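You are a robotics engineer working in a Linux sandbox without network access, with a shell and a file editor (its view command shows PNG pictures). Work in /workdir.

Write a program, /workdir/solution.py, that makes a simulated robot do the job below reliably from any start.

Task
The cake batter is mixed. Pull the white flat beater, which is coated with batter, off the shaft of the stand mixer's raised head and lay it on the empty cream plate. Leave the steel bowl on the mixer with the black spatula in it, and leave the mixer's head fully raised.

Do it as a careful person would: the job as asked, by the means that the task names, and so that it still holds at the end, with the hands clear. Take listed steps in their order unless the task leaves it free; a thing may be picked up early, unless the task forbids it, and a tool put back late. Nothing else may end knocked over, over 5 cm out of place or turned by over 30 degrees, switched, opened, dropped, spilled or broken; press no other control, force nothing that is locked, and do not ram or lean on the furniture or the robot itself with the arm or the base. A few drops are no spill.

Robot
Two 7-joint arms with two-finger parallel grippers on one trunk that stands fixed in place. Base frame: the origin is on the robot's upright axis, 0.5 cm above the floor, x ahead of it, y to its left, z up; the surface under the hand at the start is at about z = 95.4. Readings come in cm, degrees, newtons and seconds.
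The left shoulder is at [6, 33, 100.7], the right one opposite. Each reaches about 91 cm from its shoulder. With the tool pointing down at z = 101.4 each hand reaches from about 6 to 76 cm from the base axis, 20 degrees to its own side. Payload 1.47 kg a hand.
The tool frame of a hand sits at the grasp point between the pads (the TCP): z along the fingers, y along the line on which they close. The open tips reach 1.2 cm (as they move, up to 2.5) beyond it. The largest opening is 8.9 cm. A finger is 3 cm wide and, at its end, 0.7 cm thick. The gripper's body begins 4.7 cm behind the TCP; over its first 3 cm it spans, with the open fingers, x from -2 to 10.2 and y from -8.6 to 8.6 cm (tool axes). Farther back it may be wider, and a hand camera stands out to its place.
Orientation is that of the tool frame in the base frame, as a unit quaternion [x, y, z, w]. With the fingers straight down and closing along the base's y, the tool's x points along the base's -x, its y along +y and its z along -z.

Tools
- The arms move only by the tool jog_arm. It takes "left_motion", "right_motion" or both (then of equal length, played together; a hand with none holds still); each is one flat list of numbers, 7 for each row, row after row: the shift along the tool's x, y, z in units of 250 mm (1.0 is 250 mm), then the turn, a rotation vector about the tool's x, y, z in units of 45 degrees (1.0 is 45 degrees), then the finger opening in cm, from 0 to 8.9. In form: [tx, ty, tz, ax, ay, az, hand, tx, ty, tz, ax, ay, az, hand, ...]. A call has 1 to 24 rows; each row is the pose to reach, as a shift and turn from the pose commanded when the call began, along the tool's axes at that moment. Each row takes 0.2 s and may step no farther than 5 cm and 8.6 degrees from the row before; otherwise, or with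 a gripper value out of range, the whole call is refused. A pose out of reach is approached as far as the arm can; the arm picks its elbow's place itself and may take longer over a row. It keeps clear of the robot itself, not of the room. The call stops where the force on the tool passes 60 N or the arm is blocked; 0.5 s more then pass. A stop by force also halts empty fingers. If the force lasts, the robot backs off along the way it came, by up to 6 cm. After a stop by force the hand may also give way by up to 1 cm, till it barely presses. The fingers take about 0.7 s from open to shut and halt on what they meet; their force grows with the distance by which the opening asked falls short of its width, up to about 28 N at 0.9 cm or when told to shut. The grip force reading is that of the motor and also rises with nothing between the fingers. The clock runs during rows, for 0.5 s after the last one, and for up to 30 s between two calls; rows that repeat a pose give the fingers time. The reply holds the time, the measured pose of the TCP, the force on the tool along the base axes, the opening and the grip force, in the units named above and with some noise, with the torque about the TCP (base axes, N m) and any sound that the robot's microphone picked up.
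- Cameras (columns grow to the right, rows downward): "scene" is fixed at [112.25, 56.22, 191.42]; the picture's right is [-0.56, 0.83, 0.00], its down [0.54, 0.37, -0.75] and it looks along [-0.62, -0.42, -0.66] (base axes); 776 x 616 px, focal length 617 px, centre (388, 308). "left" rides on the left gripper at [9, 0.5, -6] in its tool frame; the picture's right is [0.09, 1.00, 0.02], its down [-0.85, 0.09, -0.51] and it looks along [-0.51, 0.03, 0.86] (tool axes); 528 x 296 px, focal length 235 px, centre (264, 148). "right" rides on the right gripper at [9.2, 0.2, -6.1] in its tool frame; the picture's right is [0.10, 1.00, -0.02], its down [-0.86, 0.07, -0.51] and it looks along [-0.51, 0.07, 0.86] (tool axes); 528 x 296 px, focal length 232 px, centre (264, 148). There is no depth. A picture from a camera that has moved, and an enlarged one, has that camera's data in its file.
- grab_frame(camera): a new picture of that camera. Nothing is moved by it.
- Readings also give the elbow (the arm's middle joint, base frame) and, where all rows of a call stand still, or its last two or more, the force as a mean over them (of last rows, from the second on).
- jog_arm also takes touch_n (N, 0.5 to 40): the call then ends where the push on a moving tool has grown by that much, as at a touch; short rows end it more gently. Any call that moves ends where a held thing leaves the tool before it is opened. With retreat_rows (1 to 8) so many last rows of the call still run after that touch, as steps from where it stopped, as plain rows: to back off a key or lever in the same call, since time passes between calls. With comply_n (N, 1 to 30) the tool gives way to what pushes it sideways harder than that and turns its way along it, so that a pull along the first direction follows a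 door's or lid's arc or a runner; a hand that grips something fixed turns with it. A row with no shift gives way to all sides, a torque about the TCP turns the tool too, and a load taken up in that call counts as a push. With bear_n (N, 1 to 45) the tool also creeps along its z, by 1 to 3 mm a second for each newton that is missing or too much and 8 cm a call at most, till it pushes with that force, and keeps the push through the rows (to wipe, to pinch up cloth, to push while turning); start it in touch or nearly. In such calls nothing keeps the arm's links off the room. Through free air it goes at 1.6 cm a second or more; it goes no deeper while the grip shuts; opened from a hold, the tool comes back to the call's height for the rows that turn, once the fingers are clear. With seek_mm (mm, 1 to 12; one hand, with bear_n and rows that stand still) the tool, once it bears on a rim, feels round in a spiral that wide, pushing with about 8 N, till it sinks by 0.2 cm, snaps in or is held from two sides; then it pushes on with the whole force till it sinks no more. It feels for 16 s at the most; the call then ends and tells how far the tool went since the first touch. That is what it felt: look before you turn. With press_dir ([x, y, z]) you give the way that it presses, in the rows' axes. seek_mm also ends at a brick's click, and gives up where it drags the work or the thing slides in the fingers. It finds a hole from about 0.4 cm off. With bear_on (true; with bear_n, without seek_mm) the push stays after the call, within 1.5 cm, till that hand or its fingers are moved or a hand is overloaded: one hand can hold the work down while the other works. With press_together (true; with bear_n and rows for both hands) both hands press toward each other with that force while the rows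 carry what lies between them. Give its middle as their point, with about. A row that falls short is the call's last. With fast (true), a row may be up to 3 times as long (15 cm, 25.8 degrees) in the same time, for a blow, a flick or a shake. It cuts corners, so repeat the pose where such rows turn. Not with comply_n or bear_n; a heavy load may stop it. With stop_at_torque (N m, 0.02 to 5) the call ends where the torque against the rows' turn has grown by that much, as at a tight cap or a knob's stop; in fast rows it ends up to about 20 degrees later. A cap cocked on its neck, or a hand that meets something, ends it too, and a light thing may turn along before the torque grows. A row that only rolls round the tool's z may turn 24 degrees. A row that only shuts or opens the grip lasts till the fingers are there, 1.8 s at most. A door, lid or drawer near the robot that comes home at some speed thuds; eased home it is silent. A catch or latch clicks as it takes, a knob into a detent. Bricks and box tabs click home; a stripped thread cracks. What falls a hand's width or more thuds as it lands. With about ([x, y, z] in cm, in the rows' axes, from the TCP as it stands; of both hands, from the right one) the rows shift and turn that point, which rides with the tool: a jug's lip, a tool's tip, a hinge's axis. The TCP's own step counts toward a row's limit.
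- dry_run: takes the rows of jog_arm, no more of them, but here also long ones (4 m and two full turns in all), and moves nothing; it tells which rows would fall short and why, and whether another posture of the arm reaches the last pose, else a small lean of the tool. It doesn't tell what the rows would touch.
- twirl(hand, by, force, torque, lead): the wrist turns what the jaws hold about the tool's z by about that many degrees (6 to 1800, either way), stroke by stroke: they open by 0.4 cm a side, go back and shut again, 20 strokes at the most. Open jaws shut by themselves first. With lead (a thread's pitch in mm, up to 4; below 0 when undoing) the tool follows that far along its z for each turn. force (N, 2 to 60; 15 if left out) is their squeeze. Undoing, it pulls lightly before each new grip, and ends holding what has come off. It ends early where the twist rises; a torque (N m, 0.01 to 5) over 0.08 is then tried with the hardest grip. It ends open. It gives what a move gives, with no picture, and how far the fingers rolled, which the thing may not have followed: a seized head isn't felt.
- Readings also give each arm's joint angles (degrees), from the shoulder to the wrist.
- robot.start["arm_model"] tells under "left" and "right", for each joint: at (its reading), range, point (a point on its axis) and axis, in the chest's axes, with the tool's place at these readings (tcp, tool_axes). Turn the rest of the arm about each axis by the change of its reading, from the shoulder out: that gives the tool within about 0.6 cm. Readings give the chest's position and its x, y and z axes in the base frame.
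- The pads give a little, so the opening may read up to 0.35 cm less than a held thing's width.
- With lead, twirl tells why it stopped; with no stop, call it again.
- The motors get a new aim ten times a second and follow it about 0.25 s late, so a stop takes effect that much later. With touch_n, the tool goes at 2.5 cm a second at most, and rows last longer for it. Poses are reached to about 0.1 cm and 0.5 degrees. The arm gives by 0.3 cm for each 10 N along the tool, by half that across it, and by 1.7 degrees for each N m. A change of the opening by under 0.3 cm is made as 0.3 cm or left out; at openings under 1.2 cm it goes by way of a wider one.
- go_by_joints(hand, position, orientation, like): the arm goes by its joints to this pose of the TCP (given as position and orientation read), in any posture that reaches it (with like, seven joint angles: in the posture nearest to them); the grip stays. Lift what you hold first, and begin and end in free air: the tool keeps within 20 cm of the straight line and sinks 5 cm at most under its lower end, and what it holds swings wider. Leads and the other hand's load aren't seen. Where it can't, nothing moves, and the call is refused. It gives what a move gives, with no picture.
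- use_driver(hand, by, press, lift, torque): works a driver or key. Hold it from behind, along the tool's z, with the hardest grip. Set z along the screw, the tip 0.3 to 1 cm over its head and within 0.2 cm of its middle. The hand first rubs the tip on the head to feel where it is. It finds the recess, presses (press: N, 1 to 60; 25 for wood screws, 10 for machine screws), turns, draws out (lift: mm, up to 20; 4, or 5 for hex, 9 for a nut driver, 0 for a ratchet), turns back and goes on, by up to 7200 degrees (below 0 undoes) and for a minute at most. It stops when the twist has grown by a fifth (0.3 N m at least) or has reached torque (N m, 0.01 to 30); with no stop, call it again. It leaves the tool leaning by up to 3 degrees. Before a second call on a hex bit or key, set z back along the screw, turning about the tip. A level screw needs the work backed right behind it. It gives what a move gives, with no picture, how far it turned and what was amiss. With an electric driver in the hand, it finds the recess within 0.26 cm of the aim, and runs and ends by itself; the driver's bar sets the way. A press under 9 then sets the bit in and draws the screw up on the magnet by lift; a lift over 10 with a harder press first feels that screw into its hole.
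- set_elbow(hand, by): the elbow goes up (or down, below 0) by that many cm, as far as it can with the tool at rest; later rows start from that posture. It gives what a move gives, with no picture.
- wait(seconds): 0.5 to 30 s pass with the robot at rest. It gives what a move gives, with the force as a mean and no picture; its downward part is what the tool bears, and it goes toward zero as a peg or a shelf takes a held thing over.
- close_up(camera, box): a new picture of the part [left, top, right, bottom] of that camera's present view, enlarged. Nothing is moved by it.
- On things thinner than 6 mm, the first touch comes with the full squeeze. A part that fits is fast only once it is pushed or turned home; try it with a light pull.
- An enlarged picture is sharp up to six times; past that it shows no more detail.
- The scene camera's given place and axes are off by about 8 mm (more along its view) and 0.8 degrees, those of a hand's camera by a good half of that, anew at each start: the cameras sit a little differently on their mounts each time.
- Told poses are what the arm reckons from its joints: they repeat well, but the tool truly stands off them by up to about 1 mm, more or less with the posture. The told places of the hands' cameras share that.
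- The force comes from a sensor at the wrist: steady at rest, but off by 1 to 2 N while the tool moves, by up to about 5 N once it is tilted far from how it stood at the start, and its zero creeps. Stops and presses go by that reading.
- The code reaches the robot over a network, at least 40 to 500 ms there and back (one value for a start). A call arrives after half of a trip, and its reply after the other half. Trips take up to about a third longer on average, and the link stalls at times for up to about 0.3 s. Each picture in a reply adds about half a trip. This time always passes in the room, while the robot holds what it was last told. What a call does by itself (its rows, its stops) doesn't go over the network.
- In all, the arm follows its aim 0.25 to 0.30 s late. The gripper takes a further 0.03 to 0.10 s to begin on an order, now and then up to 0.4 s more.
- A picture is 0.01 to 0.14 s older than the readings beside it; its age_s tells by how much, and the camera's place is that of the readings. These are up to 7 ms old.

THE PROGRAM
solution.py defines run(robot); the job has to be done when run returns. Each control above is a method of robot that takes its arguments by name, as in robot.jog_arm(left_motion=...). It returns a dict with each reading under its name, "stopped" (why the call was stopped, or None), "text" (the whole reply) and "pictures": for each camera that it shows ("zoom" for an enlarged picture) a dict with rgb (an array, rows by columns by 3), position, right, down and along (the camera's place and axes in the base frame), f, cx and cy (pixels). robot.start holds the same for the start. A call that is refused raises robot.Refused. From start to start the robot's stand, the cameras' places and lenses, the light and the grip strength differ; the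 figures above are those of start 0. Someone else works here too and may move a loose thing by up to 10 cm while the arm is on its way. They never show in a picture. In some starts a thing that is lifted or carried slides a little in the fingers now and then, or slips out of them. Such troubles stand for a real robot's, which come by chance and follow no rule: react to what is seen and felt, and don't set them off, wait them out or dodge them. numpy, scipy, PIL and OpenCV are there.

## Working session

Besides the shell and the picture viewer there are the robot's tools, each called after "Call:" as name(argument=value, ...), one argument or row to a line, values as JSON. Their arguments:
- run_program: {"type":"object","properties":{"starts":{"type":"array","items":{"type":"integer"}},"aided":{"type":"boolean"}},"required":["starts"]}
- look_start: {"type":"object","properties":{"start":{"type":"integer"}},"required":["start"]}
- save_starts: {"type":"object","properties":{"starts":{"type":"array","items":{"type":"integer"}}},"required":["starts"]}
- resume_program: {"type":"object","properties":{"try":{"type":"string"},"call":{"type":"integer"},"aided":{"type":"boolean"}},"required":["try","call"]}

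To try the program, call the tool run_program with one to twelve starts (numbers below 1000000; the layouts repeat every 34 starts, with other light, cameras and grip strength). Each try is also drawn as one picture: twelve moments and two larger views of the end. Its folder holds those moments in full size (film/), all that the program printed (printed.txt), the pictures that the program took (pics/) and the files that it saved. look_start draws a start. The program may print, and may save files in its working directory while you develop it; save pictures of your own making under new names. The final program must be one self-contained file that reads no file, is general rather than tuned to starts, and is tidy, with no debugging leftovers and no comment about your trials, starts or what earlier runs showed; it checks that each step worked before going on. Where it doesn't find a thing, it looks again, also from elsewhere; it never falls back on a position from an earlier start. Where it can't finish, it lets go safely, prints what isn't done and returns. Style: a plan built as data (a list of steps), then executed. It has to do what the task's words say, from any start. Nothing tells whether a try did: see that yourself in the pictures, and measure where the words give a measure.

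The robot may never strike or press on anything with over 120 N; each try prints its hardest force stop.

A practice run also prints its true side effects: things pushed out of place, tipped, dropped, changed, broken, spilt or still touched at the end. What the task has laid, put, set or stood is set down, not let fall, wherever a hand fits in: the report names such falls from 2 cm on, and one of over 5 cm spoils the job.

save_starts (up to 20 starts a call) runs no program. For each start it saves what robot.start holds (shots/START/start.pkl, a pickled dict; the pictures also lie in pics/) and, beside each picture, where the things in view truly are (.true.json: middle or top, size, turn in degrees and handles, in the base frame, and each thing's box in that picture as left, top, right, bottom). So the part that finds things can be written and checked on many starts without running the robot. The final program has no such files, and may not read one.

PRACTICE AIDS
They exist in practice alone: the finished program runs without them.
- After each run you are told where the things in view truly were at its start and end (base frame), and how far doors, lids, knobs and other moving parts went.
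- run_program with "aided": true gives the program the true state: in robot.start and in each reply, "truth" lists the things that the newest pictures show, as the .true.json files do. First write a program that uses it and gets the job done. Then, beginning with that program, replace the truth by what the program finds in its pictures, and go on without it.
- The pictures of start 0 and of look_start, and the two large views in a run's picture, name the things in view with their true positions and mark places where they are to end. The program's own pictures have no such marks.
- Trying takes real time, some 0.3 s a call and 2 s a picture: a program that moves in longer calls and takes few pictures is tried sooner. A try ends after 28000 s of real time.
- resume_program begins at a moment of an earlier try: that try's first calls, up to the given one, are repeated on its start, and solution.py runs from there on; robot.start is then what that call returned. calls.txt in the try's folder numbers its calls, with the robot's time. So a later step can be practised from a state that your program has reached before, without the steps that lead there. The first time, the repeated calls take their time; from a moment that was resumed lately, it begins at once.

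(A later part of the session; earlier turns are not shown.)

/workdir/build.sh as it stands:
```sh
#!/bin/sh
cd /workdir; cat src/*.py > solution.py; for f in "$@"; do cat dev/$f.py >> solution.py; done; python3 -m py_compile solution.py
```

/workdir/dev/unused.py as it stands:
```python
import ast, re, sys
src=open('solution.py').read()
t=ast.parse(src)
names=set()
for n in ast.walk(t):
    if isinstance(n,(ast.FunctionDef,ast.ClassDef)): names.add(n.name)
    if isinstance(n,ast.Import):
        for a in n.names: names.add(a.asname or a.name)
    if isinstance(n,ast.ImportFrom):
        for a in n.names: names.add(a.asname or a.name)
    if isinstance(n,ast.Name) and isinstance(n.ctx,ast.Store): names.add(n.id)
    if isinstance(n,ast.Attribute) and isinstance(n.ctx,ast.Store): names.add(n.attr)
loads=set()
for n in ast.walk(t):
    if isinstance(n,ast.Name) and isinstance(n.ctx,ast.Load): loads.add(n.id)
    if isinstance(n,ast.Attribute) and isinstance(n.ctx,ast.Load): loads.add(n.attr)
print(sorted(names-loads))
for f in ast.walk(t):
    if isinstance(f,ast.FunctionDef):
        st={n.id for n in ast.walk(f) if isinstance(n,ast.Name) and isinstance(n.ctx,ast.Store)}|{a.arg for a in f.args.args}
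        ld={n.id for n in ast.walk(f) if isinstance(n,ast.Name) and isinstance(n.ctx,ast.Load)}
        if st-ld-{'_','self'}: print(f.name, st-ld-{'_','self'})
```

```bash
cd /workdir && ./build.sh wrap res5 && cat src/70_job.py
```

```text
# ---------------------------------------------------------------- the job

class Stage(Enum):
    """Where the beater is."""

    ON_SHAFT = "still on the shaft"
    UNDER_HEAD = "held under the mixer's head"
    HELD = "in the hand"
    OVER_PLATE = "held over the plate"
    FALLEN = "lost from the hand"
    SET_DOWN = "set down, but was not seen on the plate"
    ASTRAY = "not laid well on the plate"
    ON_PLATE = "on the plate"


class Job:
    """What is known of the room, and the steps of the job."""

    def __init__(self, robot):
        self.link = Link(robot)
        self.scene, self.left, self.right = SceneCamera(self.link), Hand(self.link, "left"), Hand(self.link, "right")
        self.taker, self.stage = self.right, Stage.ON_SHAFT
        self.mixer = self.head = self.plate = self.beater = None
        self.grip = self.grip_postures = self.grasp = self.rest = self.laying = None

    # ---- moving about

    def other(self, hand):
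        return self.left if hand is self.right else self.right

    def room(self, clutter=7):
        """The obstacles that stand still, with things up to some height lying anywhere on the counter."""
        if self.mixer is None:
            return [box(pose(), (25, -200, 0), (200, 200, 108)), box(pose(), (42, -200, 0), (200, 200, 152))]
        return self.head.body() + self.mixer.stand() + self.mixer.surroundings() + [self.mixer.worktop(clutter)]

    def space(self, hand, load=(0, 0, 0)):
        obstacles = self.room() + [self.other(hand).shape()]
        if self.beater and not self.taker.held:
            balls = self.beater.balls()
            obstacles.append(cluster(balls[:, :3], balls[:, 3]))
        return Space(hand.arm, hand.carried(), obstacles, load)

    def travel(self, hand, goal):
        hand.withdraw()
        if hand.held:
            with suppress(Refusal):
                return hand.travel(self.space(hand, hand.load()), goal)
        hand.travel(self.space(hand), goal)

    def face(self, hand, target, eyes):
        """Bring a hand's camera to one of the eyes, the first ones being the better, if there is a way."""
        hand.set_fingers(FULL_OPENING)
        poses = hand.vantages(eyes, target)
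        costs = np.repeat(15 * np.arange(len(eyes)), len(poses) // len(eyes))
        choice = self.space(hand).choose(poses[:, None], costs, hand.joints, 2.5)
        if choice:
            with suppress(Refusal):
                self.travel(hand, choice[1][0])
        hand.settle()

    def overlook(self, hand, target, bearing=0):
        """Bring a hand's camera over a place on the counter, from its shoulder's side."""
        home = unit((hand.arm.points[0] - target) * (1, 1, 0))
        self.face(hand, target, [target + far * turn(Z, bearing + aside) @ home + up * Z
                                 for far in (24, 34, 44, 56) for aside, up in ((0, 30), (15, 40), (-15, 40))])

    def back_off(self):
        """After a setback: take the hands out of tight places, and see that the head has not sunk."""
        with suppress(Trouble):
            if self.taker.way_out and not self.taker.held:
                self.taker.set_fingers(3)
        for hand in (self.taker, self.other(self.taker)):
            with suppress(Trouble):
                hand.withdraw()
        if self.stage in (Stage.UNDER_HEAD, Stage.HELD, Stage.OVER_PLATE) and not self.taker.held:
            self.stage = Stage.FALLEN
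        elif self.stage is Stage.OVER_PLATE:
            self.stage = Stage.HELD
        elif self.stage is Stage.ON_SHAFT and self.grasp is not None:
            with suppress(Trouble):
                self.check_head()

    # ---- finding things

    def find_mixer(self):
        headings = [(turn(Z, heading), 0.96) for heading in (-8, 8, 24)]
        cameras = (self.left, self.right, self.scene)
        for height, aside, least in ((134, 0, 0.46), (145, 8, 0.42), (126, -8, 0.36)):
            for hand, y in ((self.right, -18), (self.left, 24)):
                self.face(hand, (62, 15 + aside, 118),
                          [(x, y + aside, height + up) for x in (24, 28, 20) for up in (0, 5)])
                hand.calibrate()
            views = [camera.look() for camera in cameras]
            guesses = search(mixer_outline(2.5), views, (40, -10, 105), (92, 50, 145), headings, 14)
            frame, scale, _ = best_fit(mixer_outline(1), views, guesses, (1, 1, 1, 0, 0, 6, 0.05), (1, 0.5, 0.25))
            views = [camera.look(Mixer(frame, scale).at(0, -6, -6), 13) for camera in cameras]
            frame, scale, match = best_fit(mixer_outline(0.6), views, [(frame, scale)] * 3,
                                           (0.4, 0.4, 0.4, 0, 0, 2, 0.015), (0.3, 0.15, 0.1))
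            if match.mean() > least:
                self.mixer = Mixer(frame, scale)
                self.head, self.beater = self.mixer.head, self.mixer.seated
                return
        raise Trouble("the mixer was not found")

    def spot_plate(self, known=None):
        """Look for the plate's rim in front of the mixer, or round where it was; gives the plate or None."""
        views = [camera.look() for camera in (self.left, self.right, self.scene)]
        if known:
            middle, extent, sizes, spread = known.place, (18, 18, 0), (known.scale,), (1, 1, 0, 0, 0, 0, 0)
        else:
            middle, extent = self.mixer.at(3, -47, -30.7), (30, 27, 0.75)
            sizes, spread = self.mixer.scale * np.array((0.95, 1.05)), (1, 1, 0.6, 0, 0, 0, 0.03)
        guesses = search(plate_outline(2), views, middle - extent, middle + extent,
                         [(np.eye(3), size) for size in sizes])
        frame, scale, match = best_fit(plate_outline(1), views, guesses, spread, (1, 0.5, 0.25))
        seen = match.max() > 0.5 if known else np.median(match) > 0.55
        return Plate(frame, scale) if seen else None

    def find_plate(self):
        for aside, bearing in ((0, 0), (-12, 25), (12, -25)):
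            self.overlook(self.right, self.mixer.at(3, aside - 44, -31), bearing)
            self.right.calibrate()
            if aside:
                self.overlook(self.left, self.mixer.at(3, aside - 44, -31))
            self.plate = self.spot_plate()
            if self.plate:
                rim = hoop(apply(np.linalg.inv(self.mixer.frame), self.plate.place),
                           PLATE_RADIUS * self.plate.scale, X, Y)
                self.scene.align(np.vstack([mixer_outline(1), edge(rim / self.mixer.scale, 1)]), self.mixer)
                return
        raise Trouble("the plate was not found")

    def look_round(self, what, spot):
        """Spot a thing near the plate, bringing the free hand's camera over it from several sides if need be."""
        for bearing in (None, 0, 25, -25):
            if bearing is not None:
                self.overlook(self.other(self.taker), self.plate.place, bearing)
            thing = spot()
            if thing:
                return thing
        raise Trouble(f"{what} was lost from sight")

    def plate_has_moved(self):
        plate = self.look_round("the plate", lambda: self.spot_plate(self.plate))
        has_moved = length(plate.place - self.plate.place) > 2
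        if has_moved:
            self.plate = plate
        return has_moved

    def measure_beater(self, guess, views, spread, least):
        """Fit the beater closely, near a guess."""
        frame, scale, match = best_fit(beater_outline(0.5), views, [(guess.frame, guess.scale)] * 3, spread,
                                       (0.8 * spread[0], 0.2, 0.1))
        if match.mean() < least:
            raise Trouble("the beater is not where it was expected")
        return Beater(frame, scale)

    def spot_held(self):
        """See how the beater sits in the fingers, where it may have pivoted, rolled or slid; gives it or None."""
        hand, scale = self.taker, self.taker.held.scale
        pads = apply(hand.pose, GRIP_AHEAD * Z)
        views = [hand.look(), self.other(hand).look(), self.scene.look(pads, 16)]
        sectors = np.split(hand.pose @ holds(), 11)
        guesses = [frames[blade_evidence(views, frames, scale, 0.4).argmax()] for frames in sectors]
        frames = np.array([fit(beater_outline(0.7), views, guess, scale, (0.3, 0.3, 0.03, 4, 0, 3, 0), (0.3, 0.12),
                               pose(tool_axes(hand.pose[:3, 1], guess[:3, 1]), pads))[0]
                           for guess in guesses + [hand.pose @ hand.held.frame]])
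        evidence = blade_evidence(views, frames, scale, 0.2)
        return Beater(np.linalg.inv(hand.pose) @ frames[evidence.argmax()], scale) if evidence.max() > 0.55 else None

    def measure_held(self):
        self.taker.held = self.spot_held() or self.taker.held

    def beater_has_shifted(self):
        before = self.taker.held.middle()
        self.taker.held = self.look_round("the beater", self.spot_held)
        return length(self.taker.held.middle() - before) > 1

    def likely_lyings(self):
        """Guesses at the loose beater: where it was last known to be, then wherever it is seen from several sides."""
        flat = [(turn(Z, heading) @ turn(Y, face), self.beater.scale)
                for heading in range(0, 360, 15) for face in (-90, 90)]
        middle, extent = self.mixer.at(-3, -40, -31.3), (28, 28, 0.75)
        self.overlook(self.taker, self.beater.middle() if self.stage is Stage.ASTRAY else self.plate.place)
        yield self.beater
        for bearing in (0, 30, -30):
            self.overlook(self.taker, middle, bearing)
            views = [camera.look() for camera in (self.taker, self.scene)]
            guesses = search(beater_outline(1.5), views, middle - extent, middle + extent, flat, 6)
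            yield Beater(*best_fit(beater_outline(1), views, guesses, (1, 1, 1, 8, 8, 8, 0), (1, 0.5, 0.25))[:2])

    def find_beater(self):
        for guess in self.likely_lyings():
            views = [camera.look(guess.middle(), 13) for camera in (self.taker, self.scene)]
            with suppress(Trouble):
                self.beater = self.measure_beater(guess, views, (1, 1, 1, 8, 8, 8, 0), 0.42)
                self.plate = self.spot_plate(self.plate) or self.plate
                return
        raise Trouble("the beater was not found")

    def find_fallen_beater(self):
        """A fallen beater has to be picked up and laid down, even if it has landed on the plate."""
        self.find_beater()
        if length(self.beater.place - self.mixer.place) < 3:
            self.stage = Stage.ON_SHAFT
            raise Trouble("it has stayed on the shaft")
        self.stage = Stage.ASTRAY

    def check_beater(self):
        off = self.beater.middle() - self.plate.place
        if length(off[:2]) > 4.5 * self.plate.scale or abs(off[2]) > 2.5:
            self.stage = Stage.ASTRAY
            raise Trouble("it is off the plate's middle")
        self.stage = Stage.ON_PLATE

    # ---- the mixer's head

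    def head_has_sunk(self):
        """Compare the head in the scene camera's picture with how it stood at the start."""
        raised, angles = self.mixer.head, np.arange(0, 57, 0.5)
        outline = self.scene.view(self.link.robot.start["pictures"]["scene"]).trace(raised.body()[0])
        match = self.scene.look().match(outline, raised.sinking(angles), 1, 0.2) if len(outline) > 100 else np.zeros(1)
        has_sunk = match.max() > max(match[0] + 0.15, 0.4)
        self.head = raised.moved(raised.sinking(angles[match.argmax()])) if has_sunk else raised
        return has_sunk

    def reach_nose(self, others):
        """Bring the shut left fingers in front of the head's nose."""
        hand, head = self.left, self.head
        hand.set_fingers(0)
        leans = list(product((-30, -15, 0, 15, 30), (9, 16, 24, 32)))
        routes = [[shifted(head.press(*lean), k * head.frame[:3, 2]) for k in (3.5, 6)] for lean in leans]
        space = Space(hand.arm, hand.carried(), self.room() + [others])
        choice = space.choose(routes, [abs(swing) + abs(tilt - 24) for swing, tilt in leans], hand.joints, 1.0)
        if choice is None:
            raise Trouble("the mixer's head is out of reach")
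        self.travel(hand, choice[1][1])
        return routes[choice[0]][0]

    def press_nose(self, over):
        """Touch the nose and press the head back against its stop."""
        hand, (_, up_shaft, to_nose) = self.left, self.head.frame[:3, :3].T
        hand.way_out = [over, backed(over, 14)]
        hand.reach(over)
        wanted = hand.settle() + STEADY_FORCE * unit(to_nose - 0.2 * up_shaft)
        if not hand.glide(shifted(over, -5 * to_nose), 0.25, touch_n=5):
            raise Trouble("the fingers did not meet the mixer's head")
        lacking = wanted - hand.reading("contact_force")
        for _ in range(12):
            lacking = wanted - hand.nudge(-lacking / ARM_STIFFNESS)
            if lacking @ to_nose < 3:
                return
        if lacking @ to_nose > STEADY_FORCE / 2:
            raise Trouble("the mixer's head gives way")

    def steady_head(self):
        over = self.reach_nose(self.right.shape(self.grip_postures[:5]))
        self.measure_beater(self.beater, [self.scene.look(self.beater.middle(), 12)], (0.3, 0, 0, 0, 0, 0, 0), 0.2)
        self.press_nose(over)

    def release_head(self):
        self.left.withdraw()

    def check_head(self):
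        if self.head_has_sunk():
            self.press_nose(self.reach_nose(self.right.shape()))
            self.release_head()
            if self.head_has_sunk():
                raise Trouble("the mixer's head has sunk")

    # ---- taking the beater

    def lift(self):
        return self.mixer.frame[:3, :3] @ (0, -2, 6)

    def try_grips(self, hand, grips, best, exits, room):
        """Settle on the (roll, pitch) near the best one with which the hand can get to the sleeve and away again."""
        grasps = [self.beater.grasp(*grip) for grip in grips]
        routes = [[backed(grasp, back) for back in (0, 7, 15, 7)] + [shifted(grasp, by) for by in exits]
                  for grasp in grasps]
        space = Space(hand.arm, gripper_balls(APPROACH_OPENING), room)
        choice = space.choose(routes, 8 * np.abs(np.subtract(grips, best)).sum(1), hand.joints, 0.7)
        if choice:
            self.taker, self.grip, self.grip_postures = hand, grips[choice[0]], choice[1]
        return choice is not None

    def choose_grip(self):
        """The right hand takes the beater if it can; the farther the plate, the more it has to lean over it."""
        off = -PULL_LENGTH * self.mixer.up_shaft
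        distance = length(self.plate.place - self.right.arm.points[1])
        leaning = np.interp(distance, (70, 84), (27, 45)), np.interp(distance, (76, 86), (6, -4))
        options = ((self.right, list(product(range(24, 55, 6), (-6, 0, 6, 12))), leaning),
                   (self.left, list(product(range(28, 34), (LEVER_PITCH,))), (30, LEVER_PITCH)),
                   (self.left, list(product(range(12, 49, 6), (LEVER_PITCH,))), (30, LEVER_PITCH)))
        if not any(self.try_grips(*option, (off, off + self.lift()), self.room()) for option in options):
            raise Trouble("the beater is out of reach")

    def choose_grip_from_above(self):
        x, y, z = -self.beater.frame[2, :3]
        plumb = np.degrees((np.arctan2(-z, x), np.arcsin(y)))
        grips = plumb + list(product(range(-16, 17, 8), range(-24, 25, 6)))
        hands = (self.taker, self.other(self.taker))
        if not any(self.try_grips(hand, grips, plumb, (HOVER * Z,), self.room(-3)) for hand in hands):
            raise Trouble("the beater is out of reach")

    def approach_sleeve(self):
        """Bring the open fingers up to the sleeve, looking at it twice on the way."""
        hand, views = self.taker, []
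        hand.set_fingers(FULL_OPENING)
        self.travel(hand, self.grip_postures[2])
        hand.settle()
        hand.calibrate()
        hand.opening = APPROACH_OPENING
        for back in (5.5, 4.5):
            views.append(hand.look())
            self.beater = self.measure_beater(self.beater, views, (0.4, 0.4, 0.4, 0, 2, 0, 0), 0.25)
            hand.way_out.insert(0, hand.pose)
            hand.reach(backed(self.beater.grasp(*self.grip), back))
            hand.settle()

    def straddle_sleeve(self):
        if self.taker.glide(self.beater.grasp(*self.grip), 0.4, touch_n=6):
            raise Trouble("the fingers met something beside the sleeve")
        self.rest = self.taker.settle()

    def straddle_lying_sleeve(self):
        """Go down till the fingertips meet what the beater lies on. Leaning fingers need more room at its shoulders."""
        hand, lean = self.taker, abs(np.tan(np.radians(self.grip[1])))
        hand.set_fingers(3.2)
        for room in 0.75 * lean + np.array((0, 0.35)):
            grasp = shifted(self.beater.grasp(*self.grip), room * self.beater.frame[:3, 1])
            hand.reach(backed(grasp, 4.5), 0.5)
            hand.glide(grasp, 0.25, touch_n=4)
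            if length(hand.pose[:3, 3] - grasp[:3, 3]) < 1.5:
                return
        raise Trouble("the fingers did not get round the sleeve")

    def feel_for_hub(self):
        hand = self.taker
        hand.opening = 3
        hand.reach(backed(hand.pose, 0.5), 0.3)
        if not hand.glide(shifted(hand.pose, 2.8 * self.mixer.up_shaft), 0.12, touch_n=2.5):
            raise Trouble("the fingers did not meet the hub")
        hand.nudge(-0.15 * self.mixer.up_shaft)

    def grip_sleeve(self):
        hand = self.taker
        hand.set_fingers(0)
        self.grasp = hand.pose
        if abs(hand.reading("gripper_width") - 2 * self.beater.scale) > 0.4:
            raise Trouble("the fingers did not close on the sleeve")

    def take_hold(self, stage):
        self.taker.held, self.taker.way_out, self.stage = self.beater.moved(np.linalg.inv(self.grasp)), [], stage

    def drawn(self):
        """How the pads have moved since they closed on the sleeve."""
        return apply(self.taker.pose, GRIP_AHEAD * Z) - apply(self.grasp, GRIP_AHEAD * Z)

    def draw(self, by, tilt=0):
        """Draw the gripped sleeve a little down the shaft, giving way sideways; tells the pull and the way made."""
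        hand, up = self.taker, self.mixer.up_shaft
        load = hand.reading("contact_force") - self.rest
        side = load - (load @ up) * up - SIDE_FORCE[hand.name] * self.mixer.across
        load = hand.nudge(side / (1.5 * ARM_STIFFNESS) - by * up, tilt) - self.rest
        if hand.is_empty():
            raise Trouble("the fingers slid off the sleeve")
        return load @ up, -self.drawn() @ up

    def lever(self):
        """Rock the fingers on the hub's edge, which unseats the beater with no more pull than the head bears."""
        pull = gone = angle = 0
        for mark in (0.6, 0.8, 1.0, 1.2):
            while gone < mark and angle < 25 and length(self.taker.reading("moment")) < 3:
                pull, gone = self.draw((LONE_PULL - pull) / 20, 0.9)
                angle += 0.9
            for _ in range(4):
                if gone > 1 and pull < 3:
                    return
                pull, gone = self.draw((LONE_PULL - pull) / 20, -1.5)
                angle -= 1.5

    def pull(self):
        """Draw the beater down the shaft till it hangs free; if it sticks, push it home again before giving up."""
        hand = self.taker
        limit, way = (STEADIED_PULL, PULL_LENGTH) if hand is self.right else (LONE_PULL + 1, PULL_LENGTH + 1.5)
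        pull, gone = self.draw(0.15)
        for _ in range(45):
            if gone > way - 0.3 or pull > limit:
                break
            pull, gone = self.draw(0.15 if gone < 1.5 else way - gone)
        if pull > 2 or gone < 2:
            for _ in range(4):
                hand.nudge((hand.reading("contact_force") - self.rest) / ARM_STIFFNESS - self.drawn())
            raise Trouble("the beater did not come off")
        self.take_hold(Stage.UNDER_HEAD)

    def lift_clear(self):
        hand, below = self.taker, self.taker.pose
        if hand.glide(shifted(below, self.lift()), 0.5, touch_n=8):
            hand.glide(shifted(below, -self.mixer.up_shaft), 0.5, touch_n=8)
            raise Trouble("the beater catches on something")
        self.stage = Stage.HELD

    def pick_up(self):
        """Lift the beater. In the dish the fingers get only a shallow hold, so from there it moves low and straight."""
        hand, to_middle = self.taker, (self.plate.place - self.beater.middle()) * (1, 1, 0)
        in_dish = length(to_middle) < 0.6 * PLATE_RADIUS * self.plate.scale
        self.take_hold(Stage.OVER_PLATE if in_dish else Stage.HELD)
        self.laying = shifted(hand.pose, to_middle)[None]
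        hand.reach(shifted(hand.pose, (3 if in_dish else HOVER) * Z), 0.5, touch_n=8)

    # ---- laying it on the plate

    def layings(self, held):
        """Tool poses in which the beater lies about flat and just meets the plate, and how poor each of them is."""
        inward = unit((self.taker.arm.points[0] - self.plate.place) * (1, 1, 0))
        heading, nod, bank, short = np.transpose(
            list(product(range(0, 360, 15), (0, 6), (-24, -12, 0, 12, 24), (0, 1.5, 3))))
        axes = turn(Z, heading) @ turn(X, nod) @ turn(Y, bank + 90 * np.sign(held.frame[2, 0]))
        tools = (pose(axes, self.plate.place + np.outer(short, inward))
                 @ np.linalg.inv(pose(held.frame[:3, :3], held.middle())))
        sink = np.minimum(self.plate.gap(tools, held.balls()), self.plate.gap(tools, gripper_balls(2 * held.scale + 1)))
        fall = np.maximum(0.4 * self.plate.scale - sink, 0)
        kept = (tools[:, :3, 2] @ inward < 0.3) & (fall < 3.5)
        return shifted(tools, np.outer(-sink, Z))[kept], (60 * fall + 40 * short)[kept]

    def make_way(self):
        """The free hand leaves the room over the plate to the other one."""
        hand, (_, y, z) = self.other(self.taker), self.plate.place
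        aside = 28 if hand is self.left else -28
        self.face(hand, self.plate.place, [(x, y + aside, z + up) for x in (36, 30) for up in (34, 42)])

    def carry(self):
        """Hover over the plate. A beater that hangs askew is to meet it tip first and pivot back as the hand sinks."""
        hand, held = self.taker, self.taker.held
        space = Space(hand.arm, hand.carried()[:3], self.room(6), hand.load())
        swing = held.swing()
        aims = (min(swing, 20), 30, 0) if swing < HANGING else (max(swing, 160), 170, 180)
        for back in swing - np.array(aims):
            tools, costs = self.layings(held.swung(-back))
            for batch in np.array_split(np.argsort(costs), len(costs) // 80 + 1)[:len(costs)]:
                paths = held.arcs(tools[batch], back)
                routes = np.stack([paths[:, -1], paths[:, 0], shifted(backed(paths[:, 0], HOVER), HOVER * Z)], 1)
                choice = space.choose(routes, costs[batch], hand.joints, 1.0, 10)
                if choice:
                    self.laying = paths[choice[0]]
                    self.travel(hand, choice[1][2])
                    return
        raise Trouble("the plate is out of reach")

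    def line_up(self):
        """Aim anew if the plate has been moved or the beater has shifted in the fingers."""
        for _ in range(4):
            self.taker.settle()
            if not any([self.beater_has_shifted(), self.plate_has_moved()]):
                break
            self.carry()
        self.stage = Stage.OVER_PLATE

    def lower(self):
        """Feel for the plate with the beater's lowest point, follow the arc from there, and feel for it again."""
        hand, first, end = self.taker, self.laying[0], self.laying[-1]
        hand.way_out = [hand.pose]
        hand.glide(shifted(first, 2 * Z), 0.5, touch_n=3)
        hand.glide(shifted(first, -2 * Z), 0.25, touch_n=3)
        if hand.pose[2, 3] > first[2, 3] + 3:
            raise Trouble("the beater met something on its way down")
        for tool in shifted(self.laying, span((hand.pose - first)[:3, 3], 0.3 * Z, len(self.laying))):
            if length((tool - hand.pose)[:2, 3]) > 0.7:
                hand.glide(tool, 0.3, touch_n=7)
        if not hand.glide(shifted(end, -3 * Z), 0.25, touch_n=4) or hand.pose[2, 3] > end[2, 3] + 3:
            raise Trouble("the plate was not felt where it was seen")

    def check_plate(self):
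        if self.plate_has_moved():
            raise Trouble("the plate is no longer where it was")

    def let_go(self):
        hand = self.taker
        self.beater, hand.held, self.stage = hand.held.moved(hand.pose), None, Stage.SET_DOWN
        hand.opening = hand.reading("gripper_width") + 1
        hand.nudge(0.25 * Z)
        hand.way_out = [backed(hand.pose, 4), shifted(backed(hand.pose, 8), 8 * Z)]
        hand.withdraw()

    def put_down_short(self):
        """When giving up: set a held beater down as near to the plate as the arm can."""
        for _ in range(5):
            if not self.taker.held:
                return
            with suppress(Trouble):
                self.carry()
                self.lower()
                self.let_go()
            inward = unit((self.taker.arm.points[0] - self.plate.place) * (1, 1, 0))
            self.plate = self.plate.moved(pose(place=4 * inward))


# ---------------------------------------------------------------- the plan

Step = namedtuple("Step", "stage name action taker", defaults=[None])

# A step is taken while the beater is at its stage and, where it names one, if that hand takes the beater.
PLAN = [
    Step(Stage.ON_SHAFT, "find the mixer", Job.find_mixer),
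    Step(Stage.ON_SHAFT, "find the plate", Job.find_plate),
    Step(Stage.ON_SHAFT, "choose a grip", Job.choose_grip),
    Step(Stage.ON_SHAFT, "steady the mixer's head", Job.steady_head, "right"),
    Step(Stage.ON_SHAFT, "reach for the beater's sleeve", Job.approach_sleeve),
    Step(Stage.ON_SHAFT, "put the fingers round the sleeve", Job.straddle_sleeve),
    Step(Stage.ON_SHAFT, "feel for the hub", Job.feel_for_hub, "left"),
    Step(Stage.ON_SHAFT, "grip the sleeve", Job.grip_sleeve),
    Step(Stage.ON_SHAFT, "ease the beater out of its seat", Job.lever, "left"),
    Step(Stage.ON_SHAFT, "pull the beater off", Job.pull),
    Step(Stage.UNDER_HEAD, "let go of the head", Job.release_head, "right"),
    Step(Stage.UNDER_HEAD, "lift the beater clear", Job.lift_clear),
    Step(Stage.FALLEN, "find the fallen beater", Job.find_fallen_beater),
    Step(Stage.ASTRAY, "look at the stray beater", Job.find_beater),
    Step(Stage.ASTRAY, "choose a grip on it", Job.choose_grip_from_above),
    Step(Stage.ASTRAY, "make way", Job.make_way),
    Step(Stage.ASTRAY, "reach for it", Job.approach_sleeve),
    Step(Stage.ASTRAY, "lower the fingers round its sleeve", Job.straddle_lying_sleeve),
    Step(Stage.ASTRAY, "grip the sleeve again", Job.grip_sleeve),
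    Step(Stage.ASTRAY, "pick the beater up", Job.pick_up),
    Step(Stage.HELD, "see how the beater is held", Job.measure_held),
    Step(Stage.HELD, "make way", Job.make_way, "left"),
    Step(Stage.HELD, "carry the beater to the plate", Job.carry),
    Step(Stage.HELD, "line it up", Job.line_up),
    Step(Stage.OVER_PLATE, "lower it onto the plate", Job.lower),
    Step(Stage.OVER_PLATE, "see that the plate is under it", Job.check_plate),
    Step(Stage.OVER_PLATE, "let go of it", Job.let_go),
    Step(Stage.SET_DOWN, "find the beater", Job.find_beater),
    Step(Stage.SET_DOWN, "see it lie on the plate", Job.check_beater),
    Step(Stage.ON_PLATE, "see that the head is fully raised", Job.check_head),
]


def execute(plan, job):
    """Take the steps that apply, in order; tells whether all of them worked."""
    for step in plan:
        if step.stage is job.stage and step.taker in (None, job.taker.name):
            try:
                step.action(job)
            except Trouble as trouble:
                print(f"could not {step.name}: {trouble}")
                job.back_off()
                return False
    return True


def run(robot):
    job = Job(robot)
    if any(execute(PLAN, job) for _ in range(ATTEMPTS)):
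        print("done: the beater lies on the plate")
    elif job.stage is Stage.ON_PLATE:
        print("not done: the mixer's head is not fully raised")
    else:
        job.put_down_short()
        print(f"not done: the beater is {job.stage.value}")
```

Call:
resume_program(
  try="071_start10233",
  call=90,
  aided=true,
)

```text
start 10233: the program ran to its end; ended at 208 s after 71 calls; force stops 0; side effects: none; picture: runs/082_start10233/film.png
truly, at the start (base frame, cm): flat beater middle [67.6, 20.9, 128.6], turned 50.0 degrees; cream side plate middle [73.4, -15.2, 100.3], turned 12.0 degrees; mixer head middle [67.0, 39.9, 132.0], turned to 57.0 degrees (shut 0.0, open 57.0); beater shaft middle [67.4, 27.9, 133.1], turned to -0.0 degrees (shut 0.0, open 360.0); mixer gear hub middle [67.4, 28.9, 135.7], turned to -0.0 degrees (shut 0.0, open 360.0); striped dish cloth middle [52.7, 53.8, 98.4], its own corners [[59.4, 45.3, 98.2], [59.6, 45.9, 98.3], [59.3, 46.0, 98.5], [58.7, 45.6, 98.7]], 26% lying open; rubber spatula middle [64.9, 12.8, 115.8], turned -109.0 degrees; wire whisk middle [63.2, -41.7, 100.8], turned 75.0 degrees; stand mixer middle [67.3, 29.4, 110.5], turned 92.0 degrees; steel mixing bowl middle [67.7, 19.4, 110.9], turned 84.0 degrees; plastic chopping board middle [64.4, -21.9, 98.7], turned 85.0 degrees; vanilla bottle cap middle [55.5, -67.5, 117.0], turned 149.0 degrees; mixer speed dial middle [74.6, 41.0, 133.8], turned to -0.0 degrees (shut 0.0, open 180.0); vanilla bottle middle [55.5, -67.5, 107.7], turned 149.0 degrees
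truly, at the end (base frame, cm): flat beater middle [73.4, -15.4, 100.6], turned -60.0 degrees; cream side plate middle [73.5, -15.2, 100.3], turned 12.0 degrees; rubber spatula middle [64.9, 12.8, 115.8], turned -109.0 degrees; plastic chopping board middle [64.4, -21.9, 98.7], turned 85.0 degrees; beater shaft middle [67.4, 27.9, 133.1], turned to 3.3 degrees (shut 0.0, open 360.0); steel mixing bowl middle [67.7, 19.4, 110.9], turned 84.0 degrees; mixer gear hub middle [67.4, 28.9, 135.7], turned to 1.4 degrees (shut 0.0, open 360.0); wire whisk middle [63.2, -41.7, 100.8], turned 75.0 degrees; mixer head middle [67.0, 39.9, 132.0], turned to 57.0 degrees (shut 0.0, open 57.0); stand mixer middle [67.3, 29.4, 110.5], turned 92.0 degrees
truly, parts that move: mixer head turns from 0 (shut) to 57 (open) degrees: 57 at the start, 57 to 57 on the way, 57 at the end; beater shaft turns from 0 (shut) to 360 (open) degrees: -0 at the start, -0 to 3.3 on the way, 3.3 at the end; mixer gear hub turns from 0 (shut) to 360 (open) degrees: -0 at the start, -0 to 1.4 on the way, 1.4 at the end; mixer speed dial turns from 0 (shut) to 180 (open) degrees: -0 at the start, -0 to -0 on the way, 0 at the end
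done: the beater lies on the plate
```

```bash
cd /workdir && ./build.sh && python3 dev/unused.py; awk 'length>120' solution.py; cp solution.py solution_083.py; rm -rf src_083; cp -r src src_083; grep -n "pickle\|open(\|truth\|DEV" solution.py; sed -n 1,420p solution.py
```

```text
['_']
438:    def is_open(self, a, b, margin):
482:        if not self.is_open(start, goal, margin):
498:        is_open = cache(lambda a, b: self.is_open(nodes[a], nodes[b], margin))
506:            blocked = [leg for leg in zip(route, route[1:]) if not is_open(*leg)]
"""Pull the flat beater off the stand mixer and lay it on the plate.

Things are found by fitting line drawings of them to the edges in the pictures. The mixer's head would sink under the
pull, so one hand steadies it while the other pulls; a hand that has to work alone braces its fingers against the
mixer's hub as it pulls. Lengths are in cm, angles in degrees, forces in N.
"""

from collections import namedtuple
from contextlib import suppress
from enum import Enum
from functools import cache
from itertools import product

import cv2
import numpy as np
from scipy import ndimage
from scipy.sparse.csgraph import dijkstra
from scipy.spatial.transform import Rotation

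FULL_OPENING = 8.9
APPROACH_OPENING = 4.2
GRIP_AHEAD = 1.0  # from the TCP to the middle of the pads
GRIP_BELOW_MOUTH = 1.6
PULL_LENGTH = 3.0
STEADY_FORCE = 18
STEADIED_PULL = 45
LONE_PULL = 7.5  # what the raised head bears by itself
LEVER_PITCH = -13
SIDE_FORCE = {"left": 0, "right": 3.8}  # across the head while pulling: the arm then springs straight off the shaft
ARM_STIFFNESS = 28
HOVER = 9
MARGINS = (3, 2.5, 2, 2, 1.5, 1)  # round a travelling arm, in the order in which they are tried
HANGING = 105  # how far its own weight can pivot the beater in the fingers
MOST_UPTURN = 0.25  # sine of the angle by which a carried beater may point upward
SIZE_RANGE = (0.78, 1.2)  # of the things against their drawings
ATTEMPTS = 8

LINK_RADII = (6.5, 7, 6, 6, 6.5, 6.5, 6, 5.5, 5, 4.5, 5, 5.5, 5.5, 5.5)
JOINT_WEIGHTS = np.array([0.6, 1.0, 0.5, 0.7, 0.3, 0.5, 0.25])
STRAIGHT_ELBOW = 35
TONE_MIX = np.float32([[0.33, 0.8, 0.8], [0.33, 0.8, -0.8], [0.33, -1.6, 0]])
RANDOM = np.random.default_rng(0)


# ---------------------------------------------------------------- geometry

X, Y, Z = np.eye(3)


def unit(v):
    v = np.asarray(v, float)
    return v / np.maximum(np.linalg.norm(v, axis=-1, keepdims=True), 1e-9)


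def length(v):
    return np.linalg.norm(v, axis=-1)


def turn(axis, degrees):
    return Rotation.from_rotvec(np.multiply.outer(np.radians(degrees), axis)).as_matrix()


def pose(axes=np.eye(3), place=(0, 0, 0)):
    """A 4 x 4 rigid transform, or a stack of them."""
    axes = np.asarray(axes, float)
    frame = np.zeros(axes.shape[:-2] + (4, 4))
    frame[..., :3, :3], frame[..., :3, 3], frame[..., 3, 3] = axes, place, 1
    return frame


def pivot(point, rotation):
    return pose(rotation, point - rotation @ point)


def tool_axes(z, toward_camera):
    y = unit(np.cross(z, toward_camera))
    return np.c_[np.cross(y, z), y, z]


def shifted(frame, by):
    return pose(frame[..., :3, :3], frame[..., :3, 3] + by)


def backed(frame, by):
    """The tool's pose drawn back along its fingers."""
    return shifted(frame, -by * frame[..., :3, 2])


def apply(frame, points):
    points = np.asarray(points, float)
    if points.ndim == 1:
        return frame[..., :3, :3] @ points + frame[..., :3, 3]
    return points @ np.swapaxes(frame[..., :3, :3], -1, -2) + frame[..., None, :3, 3]


def span(a, b, count):
    return np.linspace(np.asarray(a, float), np.asarray(b, float), count)


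# ---------------------------------------------------------------- drawings of the things, in cm

def resampled(corners, spacing):
    """Evenly spaced points along a line through the corners, and its direction at each."""
    corners = np.array(corners, float)
    run = np.r_[0, np.cumsum(length(np.diff(corners, axis=0)))]
    marks = np.linspace(0, run[-1], max(2, round(run[-1] / spacing)) + 1)
    ends, middles = (np.transpose([np.interp(at, run, c) for c in corners.T])
                     for at in (marks, (marks[1:] + marks[:-1]) / 2))
    return middles, unit(np.diff(ends, axis=0))


def edge(corners, spacing, radius=0.0, away_from=(0, 0, 0)):
    """Outline rows (point, direction, outward, radius) for a sharp edge, or for one side of a round bar."""
    points, directions = resampled(corners, spacing)
    return np.float32(np.c_[points, directions, points - away_from, np.full(len(points), radius)])


def bar(corners, spacing, radius):
    """Outline rows for both sides of a round bar."""
    return np.vstack([edge(corners, spacing, side * radius, (31, 17, 23)) for side in (-1, 1)])


def hoop(centre, radius, first, second, start=0, end=360):
    angles = np.radians(np.linspace(start, end, 61))[:, None]
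    return centre + radius * (np.cos(angles) * first + np.sin(angles) * second)


def moved(frame, outline):
    rows = outline[:, :9].reshape(-1, 3, 3) @ frame[:3, :3].T
    rows[:, 0] += frame[:3, 3]
    return np.float32(np.c_[rows.reshape(-1, 9), outline[:, 9]])


def blade(*corners):
    return [(0, up, side) for side, up in corners]


BLADE_RIM = blade((-6.9, -5.6), (-7.05, -7), (-6.75, -8.75), (-6, -10.45), (-4.85, -12.15),
                  (-3.15, -13.6), (-1.6, -14.35), (0, -14.55), (1.6, -14.3), (3.15, -13.55),
                  (4.75, -12.2), (5.9, -10.45), (6.7, -8.55), (7, -7), (6.85, -5.9))
SHOULDERS = blade((6.65, -5.4), (6, -4.7), (4.95, -4.3), (1.05, -3.8), (-1.05, -3.8), (-4.95, -4.3), (-6, -4.75))
PLATE_RADIUS = 10.4
RAISED_HEAD = pose(turn(X, 33))
SEATED_BEATER = RAISED_HEAD @ pose(turn(Y, -26))
FINGER = np.array([(-1.45, 4.45, -1.2), (-1.45, 4.45, 1.2), (1.45, 4.45, 1.2), (1.45, 5.15, 1.25), (1.45, 5.35, -1.8)])

FINGERS_OUTLINE = np.vstack([edge(FINGER[k:k + 2] * (1, side, 1), spacing)
                             for side in (-1, 1) for k, spacing in enumerate((0.3, 0.25, 0.12, 0.3))])


def beater_outline(spacing):
    return np.vstack([
        edge(BLADE_RIM, spacing, 0.53, (0, -8, 0)), edge(BLADE_RIM[-3:], spacing, -0.53, (0, -8, 0)),
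        bar(SHOULDERS[:4], spacing, 0.35), bar(SHOULDERS[4:], spacing, 0.35),
        bar(blade((0, 0), (0, -2.75)), spacing * 0.7, 1), bar(blade((0, -4.35), (0, -5.8)), spacing, 0.42),
        bar(blade((1.5, -8.55), (4.2, -10.25)), spacing, 0.6), edge(blade((-0.95, 0.15), (0.95, 0.15)), spacing * 0.7),
        edge(blade((-4.45, -7.75), (-2.1, -8.15), (-0.75, -7.7)), spacing)])


def mixer_outline(spacing):
    return np.vstack([moved(SEATED_BEATER, beater_outline(spacing)),
                      edge(hoop((0, -7.7, -12.2), 11, X, Y), 1.6 * spacing)])


def plate_outline(spacing):
    return edge(hoop((0, 0, 0), PLATE_RADIUS, X, Y), spacing)


# ---------------------------------------------------------------- seeing

class View:
    """A picture with its camera. Slack is how far (cm) what it shows may lie off by the camera's own error."""

    def __init__(self, picture, slack, correction=np.eye(4)):
        self.rgb, self.slack = picture["rgb"], slack
        self.f, self.centre = picture["f"], np.array([picture["cx"], picture["cy"]])
        axes = np.c_[picture["right"], picture["down"], picture["along"]]
        self.frame = correction @ pose(axes, picture["position"])
        self.fields = {}

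    def project(self, points):
        local = apply(np.linalg.inv(self.frame), points)
        return self.centre + self.f * local[..., :2] / np.maximum(local[..., 2:], 1)

    def edges(self, blur):
        """Each pixel's edge direction as a vector at twice its angle, about 1 long on a clear edge."""
        level = int(round(2 * np.log2(max(blur, 0.7))))
        if level not in self.fields:
            blur = 2 ** (level / 2)
            fine = max(0.8, 0.35 * blur)
            tones = np.log(self.rgb.astype(np.float32) + 25) @ TONE_MIX
            tones = cv2.GaussianBlur(tones, (0, 0), fine)
            dx, dy = (cv2.Sobel(tones, -1, *order) / 8 for order in ((1, 0), (0, 1)))
            tensor = np.stack([(dx * dx - dy * dy).sum(2), (2 * dx * dy).sum(2), (dx * dx + dy * dy).sum(2)], 2)
            near = cv2.GaussianBlur(tensor, (0, 0), blur)
            wide = cv2.GaussianBlur(tensor[..., 2], (0, 0), 2 * blur + 1)
            floor = 0.02 ** 2 / (fine * blur)
            self.fields[level] = near[..., :2] / np.sqrt((near[..., 2] + floor) * (2 * wide + floor))[..., None]
        return self.fields[level]

    def sample(self, field, local):
        """A field's values where points of the camera's frame appear."""
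        depth = np.where(local[..., 2:] > 1, local[..., 2:], 1e-3)
        where = np.clip(self.centre - 0.5 + self.f * local[..., :2] / depth, -9, 9999).astype(np.float32)
        return cv2.remap(field, where, None, cv2.INTER_LINEAR)

    def match(self, outline, frames, scales, tolerance):
        """How well the outline lies on the picture's edges, in each of the frames: about 1 at best, 0 by chance."""
        local = (np.linalg.inv(self.frame) @ frames).astype(np.float32)
        field = self.edges(tolerance * self.f / max(np.median(length(local[:, :3, 3])), 5))
        axes = local[:, :3, :3].transpose(0, 2, 1)
        scales = np.reshape(scales, (-1, 1, 1)).astype(np.float32)
        points = scales * (outline[:, :3] @ axes) + local[:, None, :3, 3]
        normals = np.cross(points, outline[:, 3:6] @ axes)
        normals /= length(normals)[..., None] + 1e-6
        side = np.sign(np.sum(normals * (outline[:, 6:9] @ axes), -1, keepdims=True))
        found = self.sample(field, points + side * scales * outline[:, 9:] * normals)
        a, b = normals[..., 0], normals[..., 1]
        return np.mean((found[..., 0] * (a * a - b * b) + found[..., 1] * 2 * a * b) / (a * a + b * b + 1e-6), 1)

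    def trace(self, body):
        """An outline, in the base frame, of the clear edges that the picture shows on a body."""
        rows, columns = np.nonzero(length(self.edges(1)) > 0.8)
        rays = unit(np.c_[np.c_[columns, rows] + 0.5 - self.centre, np.full(len(rows), self.f)]) @ self.frame[:3, :3].T
        points = np.tile(self.frame[:3, 3], (len(rays), 1))
        for _ in range(20):
            points += np.minimum(body(points), 50)[:, None] * rays
        angles = np.arctan2(*self.edges(1)[rows, columns, ::-1].T) / 2
        directions = np.c_[-np.sin(angles), np.cos(angles)] @ self.frame[:3, :2].T
        return np.float32(np.c_[points, directions, rays, np.zeros(len(rays))])[body(points) < 0.1]


def climb(score, guess, spread, tolerances):
    """The parameters near a guess that score best, by sampling ever closer round the best samples."""
    mean, shape = np.array(guess, float), np.diag(np.square(spread))
    for tolerance in tolerances:
        for _ in range(8):
            samples = RANDOM.multivariate_normal(mean, shape, 30 * len(mean), method="eigh")
            best = samples[np.argsort(-score(samples, tolerance))[:len(samples) // 6]]
            shape = 0.35 * shape + 0.65 * (best - mean).T @ (best - mean) / len(best)
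            mean = best.mean(0)
        shape *= 3
    return mean


def fit(outline, views, frame, scale, spread, tolerances, about=None):
    """Fit an outline to the views; gives its frame, its scale and its match in each view.

    Spread is the doubt about the guess: shifts along and turns about some axes (its own if none), and scale.
    """
    free, about = np.flatnonzero(spread), frame if about is None else about
    within = np.linalg.inv(about) @ frame

    def placed(samples):
        change = np.zeros((len(samples), 7))
        change[:, free] = samples[:, :len(free)]
        motion = pose(Rotation.from_rotvec(change[:, 3:6], degrees=True).as_matrix(), change[:, :3])
        return about @ motion @ within, np.clip(scale + change[:, 6], *SIZE_RANGE)

    def matches(samples, tolerance):
        frames, scales = placed(samples)
        errors = samples[:, len(free):].reshape(len(samples), -1, 2)
        return np.array([
            view.match(outline, shifted(frames, view.slack * errors[:, k] @ view.frame[:3, :2].T), scales, tolerance)
            for k, view in enumerate(views)])

    def score(samples, tolerance):
        return matches(samples, tolerance).sum(0) - 0.015 * np.sum(samples[:, len(free):] ** 2, 1)

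    spread = np.r_[np.take(spread, free), np.full(2 * len(views), 0.7)]
    best = climb(score, np.zeros(len(spread)), spread, tolerances)[None]
    frames, scales = placed(best)
    return frames[0], scales[0], matches(best, tolerances[-1])[:, 0]


def best_fit(outline, views, guesses, spread, tolerances, about=None):
    fits = [fit(outline, views, frame, scale, spread, tolerances, about) for frame, scale in guesses]
    return max(fits, key=lambda found: found[2].sum())


def search(outline, views, low, high, variants, count=4, step=1.5):
    """The likeliest frames and scales of an outline in a region, out of some (axes, scale) variants."""
    grid = np.stack(np.meshgrid(*(np.arange(a, b + step, step) for a, b in zip(low, high)), indexing="ij"), -1)
    parts = np.array_split(grid.reshape(-1, 3), grid.size // 6000 + 1)
    totals = np.zeros((len(variants),) + grid.shape[:3])
    for total, (axes, scale) in zip(totals, variants):
        for view in views:
            found = [view.match(outline, pose(np.tile(axes, (len(part), 1, 1)), part), scale, 0.4 * step)
                     for part in parts]
            total += ndimage.maximum_filter(np.concatenate(found).reshape(total.shape),
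                                            1 + 2 * round(view.slack / step))
    best = totals.max(0)
    peaks = np.argwhere(best == ndimage.maximum_filter(best, 5))
    peaks = [tuple(peak) for peak in peaks[np.argsort(-best[tuple(peaks.T)])[:count]]]
    chosen = [variants[np.argmax(totals[(slice(None),) + peak])] for peak in peaks]
    return [(pose(axes, grid[peak]), scale) for peak, (axes, scale) in zip(peaks, chosen)]


# ---------------------------------------------------------------- arms

def gripper_balls(opening):
    """Balls (x, y, z, radius) that cover a gripper and its camera, in the tool frame."""
    half, ahead = opening / 2, 1.3 * (1 - (opening / FULL_OPENING) ** 2)
    balls = [(0, 0, -27, 5.2), (0, 0, -22, 4.8), (0, 0, -17, 4.2), (0, 0, -13, 4.2), (-4.7, 0, -10.3, 2.3),
             (5, 0, -10.5, 1.2), (7.5, 0, -9, 1.2), (9.8, 0, -7.2, 2.1)]
    for side in (-1, 1):
        balls += [(0, 4 * side, -16, 1.8), (0, 2 * side, -10, 3.4), (0, 2.6 * side, -7, 2.6),
                  (0, side * (0.75 * half + 3.6), ahead - 6.4, 1.7), (0, side * (half + 1.3), ahead - 3.2, 1.5)]
        balls += [(x, side * (half + 0.4), ahead + z, 0.7) for x in (-0.8, 0.8) for z in (0.5, -1.2)]
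    return np.array(balls, float)


class Arm:
    """Kinematics of one arm, for many postures at once."""

    def __init__(self, start, hand):
        model = start["arm_model"][hand]
        chest = pose(np.transpose(start["chest axes"]), start["chest position"])
        self.zero = np.array(model["at"])
        self.low, self.high = np.transpose(model["range"]) + [[4], [-4]]
        self.points = apply(chest, model["point"])
        self.axes = unit(model["axis"] @ chest[:3, :3].T)
        self.tool = chest @ pose(Rotation.from_matrix(np.transpose(model["tool_axes"])).as_matrix(), model["tcp"])

    def forward(self, joints):
        """Tool poses, and a point on each joint's axis and its direction."""
        frame, points, axes = pose(np.tile(np.eye(3), (len(joints), 1, 1))), [], []
        for point, axis, angle in zip(self.points, self.axes, (joints - self.zero).T):
            points.append(apply(frame, point))
            axes.append(frame[:, :3, :3] @ axis)
            rotation = turn(axis, angle)
            frame = frame @ pose(rotation, point - rotation @ point)
        return frame @ self.tool, np.stack(points, 1), np.stack(axes, 1)

    def solve(self, targets, seeds, rounds=50):
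        """Postures near the seeds for the target poses, and which of them get there."""
        joints = np.array(seeds, float)
        targets = np.broadcast_to(targets, (len(joints), 4, 4))
        todo = np.arange(len(joints))
        for _ in range(rounds):
            if not len(todo):
                break
            tool, points, axes = self.forward(joints[todo])
            twist = Rotation.from_matrix(targets[todo, :3, :3] @ tool[:, :3, :3].transpose(0, 2, 1)).as_rotvec()
            miss = np.c_[targets[todo, :3, 3] - tool[:, :3, 3], 20 * twist]
            size = length(miss)
            miss *= np.minimum(1, 10 / np.maximum(size, 1e-9))[:, None]
            slope = np.concatenate([np.cross(axes, tool[:, None, :3, 3] - points), 20 * axes], 2)
            for _ in range(2):
                step = (slope @ np.linalg.solve(slope.transpose(0, 2, 1) @ slope + np.eye(6), miss[..., None]))[..., 0]
                slope[((joints[todo] <= self.low) & (step < 0)) | ((joints[todo] >= self.high) & (step > 0))] = 0
            step *= np.minimum(1, 0.4 / np.maximum(np.abs(step).max(1), 1e-9))[:, None]
            joints[todo] = np.clip(joints[todo] + np.degrees(step), self.low, self.high)
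            todo = todo[size > 0.03]
        return joints, ~np.isin(np.arange(len(joints)), todo)

    def random_postures(self, count):
        return (RANDOM.uniform(self.low, self.high, (count, 7)) * [0.6, 0.7, 0.6, 0.8, 1, 0.8, 1]
                + [0, 0, 0, 20, 0, 0, 0])

    def balls(self, joints, carried):
        """Centres and radii of balls that cover the arm and what its tool frame carries."""
        tool, points, axes = self.forward(joints)
        shoulder, upper, elbow, wrist = (points[:, i] for i in (1, 2, 3, 5))
        forearm = axes[:, 4] * np.sign(np.sum(axes[:, 4] * (wrist - elbow), 1))[:, None]
        centres = [shoulder + k * (upper - shoulder) for k in (0, 0.3, 0.6, 0.85)] + [elbow]
        centres += [shoulder + 6 * axes[:, 1], elbow - 6 * axes[:, 3], wrist - 29 * forearm - 4 * axes[:, 3]]
        centres += [wrist - k * forearm for k in (28, 21, 14, 7, 0)] + [wrist + 5 * axes[:, 5]]
        centres = np.concatenate([np.stack(centres, 1), apply(tool, carried[:, :3])], 1)
        return centres, np.r_[LINK_RADII, carried[:, 3]]


# ---------------------------------------------------------------- free space

def box(frame, low, high, rounding=0.0):
    """Signed distance to a box with rounded edges."""
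    inverse, middle, half = np.linalg.inv(frame), np.add(low, high) / 2, np.subtract(high, low) / 2

    def distance(points):
        out = np.abs(apply(inverse, points) - middle) - (half - rounding)
        return length(np.maximum(out, 0)) + np.minimum(out.max(-1), 0) - rounding
    return distance


def rod(a, b, radius):
    """Signed distance to a rod with round ends."""
    a, along = np.asarray(a, float), np.subtract(b, a)
    return lambda p: length(p - a - np.clip((p - a) @ along / (along @ along), 0, 1)[..., None] * along) - radius


def drum(a, b, radius):
    """Signed distance to a cylinder with flat ends."""
    middle, axis, half = np.add(a, b) / 2, unit(np.subtract(b, a)), length(np.subtract(b, a)) / 2

    def distance(points):
        along = (points - middle) @ axis
        out = np.stack([length(points - middle - along[..., None] * axis) - radius, np.abs(along) - half], -1)
        return length(np.maximum(out, 0)) + np.minimum(out.max(-1), 0)
    return distance


def cluster(centres, radii):
    """Signed distance to a set of balls."""
    def distance(points):
        squares = np.sum(points ** 2, -1)[..., None] - 2 * points @ centres.T + np.sum(centres ** 2, -1)
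        return (np.sqrt(np.maximum(squares, 0)) - radii).min(-1)
    return distance


def gap(obstacles, centres, radii):
    return np.min([(distance(centres) - radii).min(-1) for distance in obstacles], 0)


TRUNK = [rod((-9, 0, 74), (-9, 0, 150), 4.5), rod((-8, -5, 153), (-8, 5, 153), 9),
         box(pose(), (-16, -45, 60), (16, 45, 78))]


class Space:
    """The postures that one arm can take among some obstacles, and ways between them.
```

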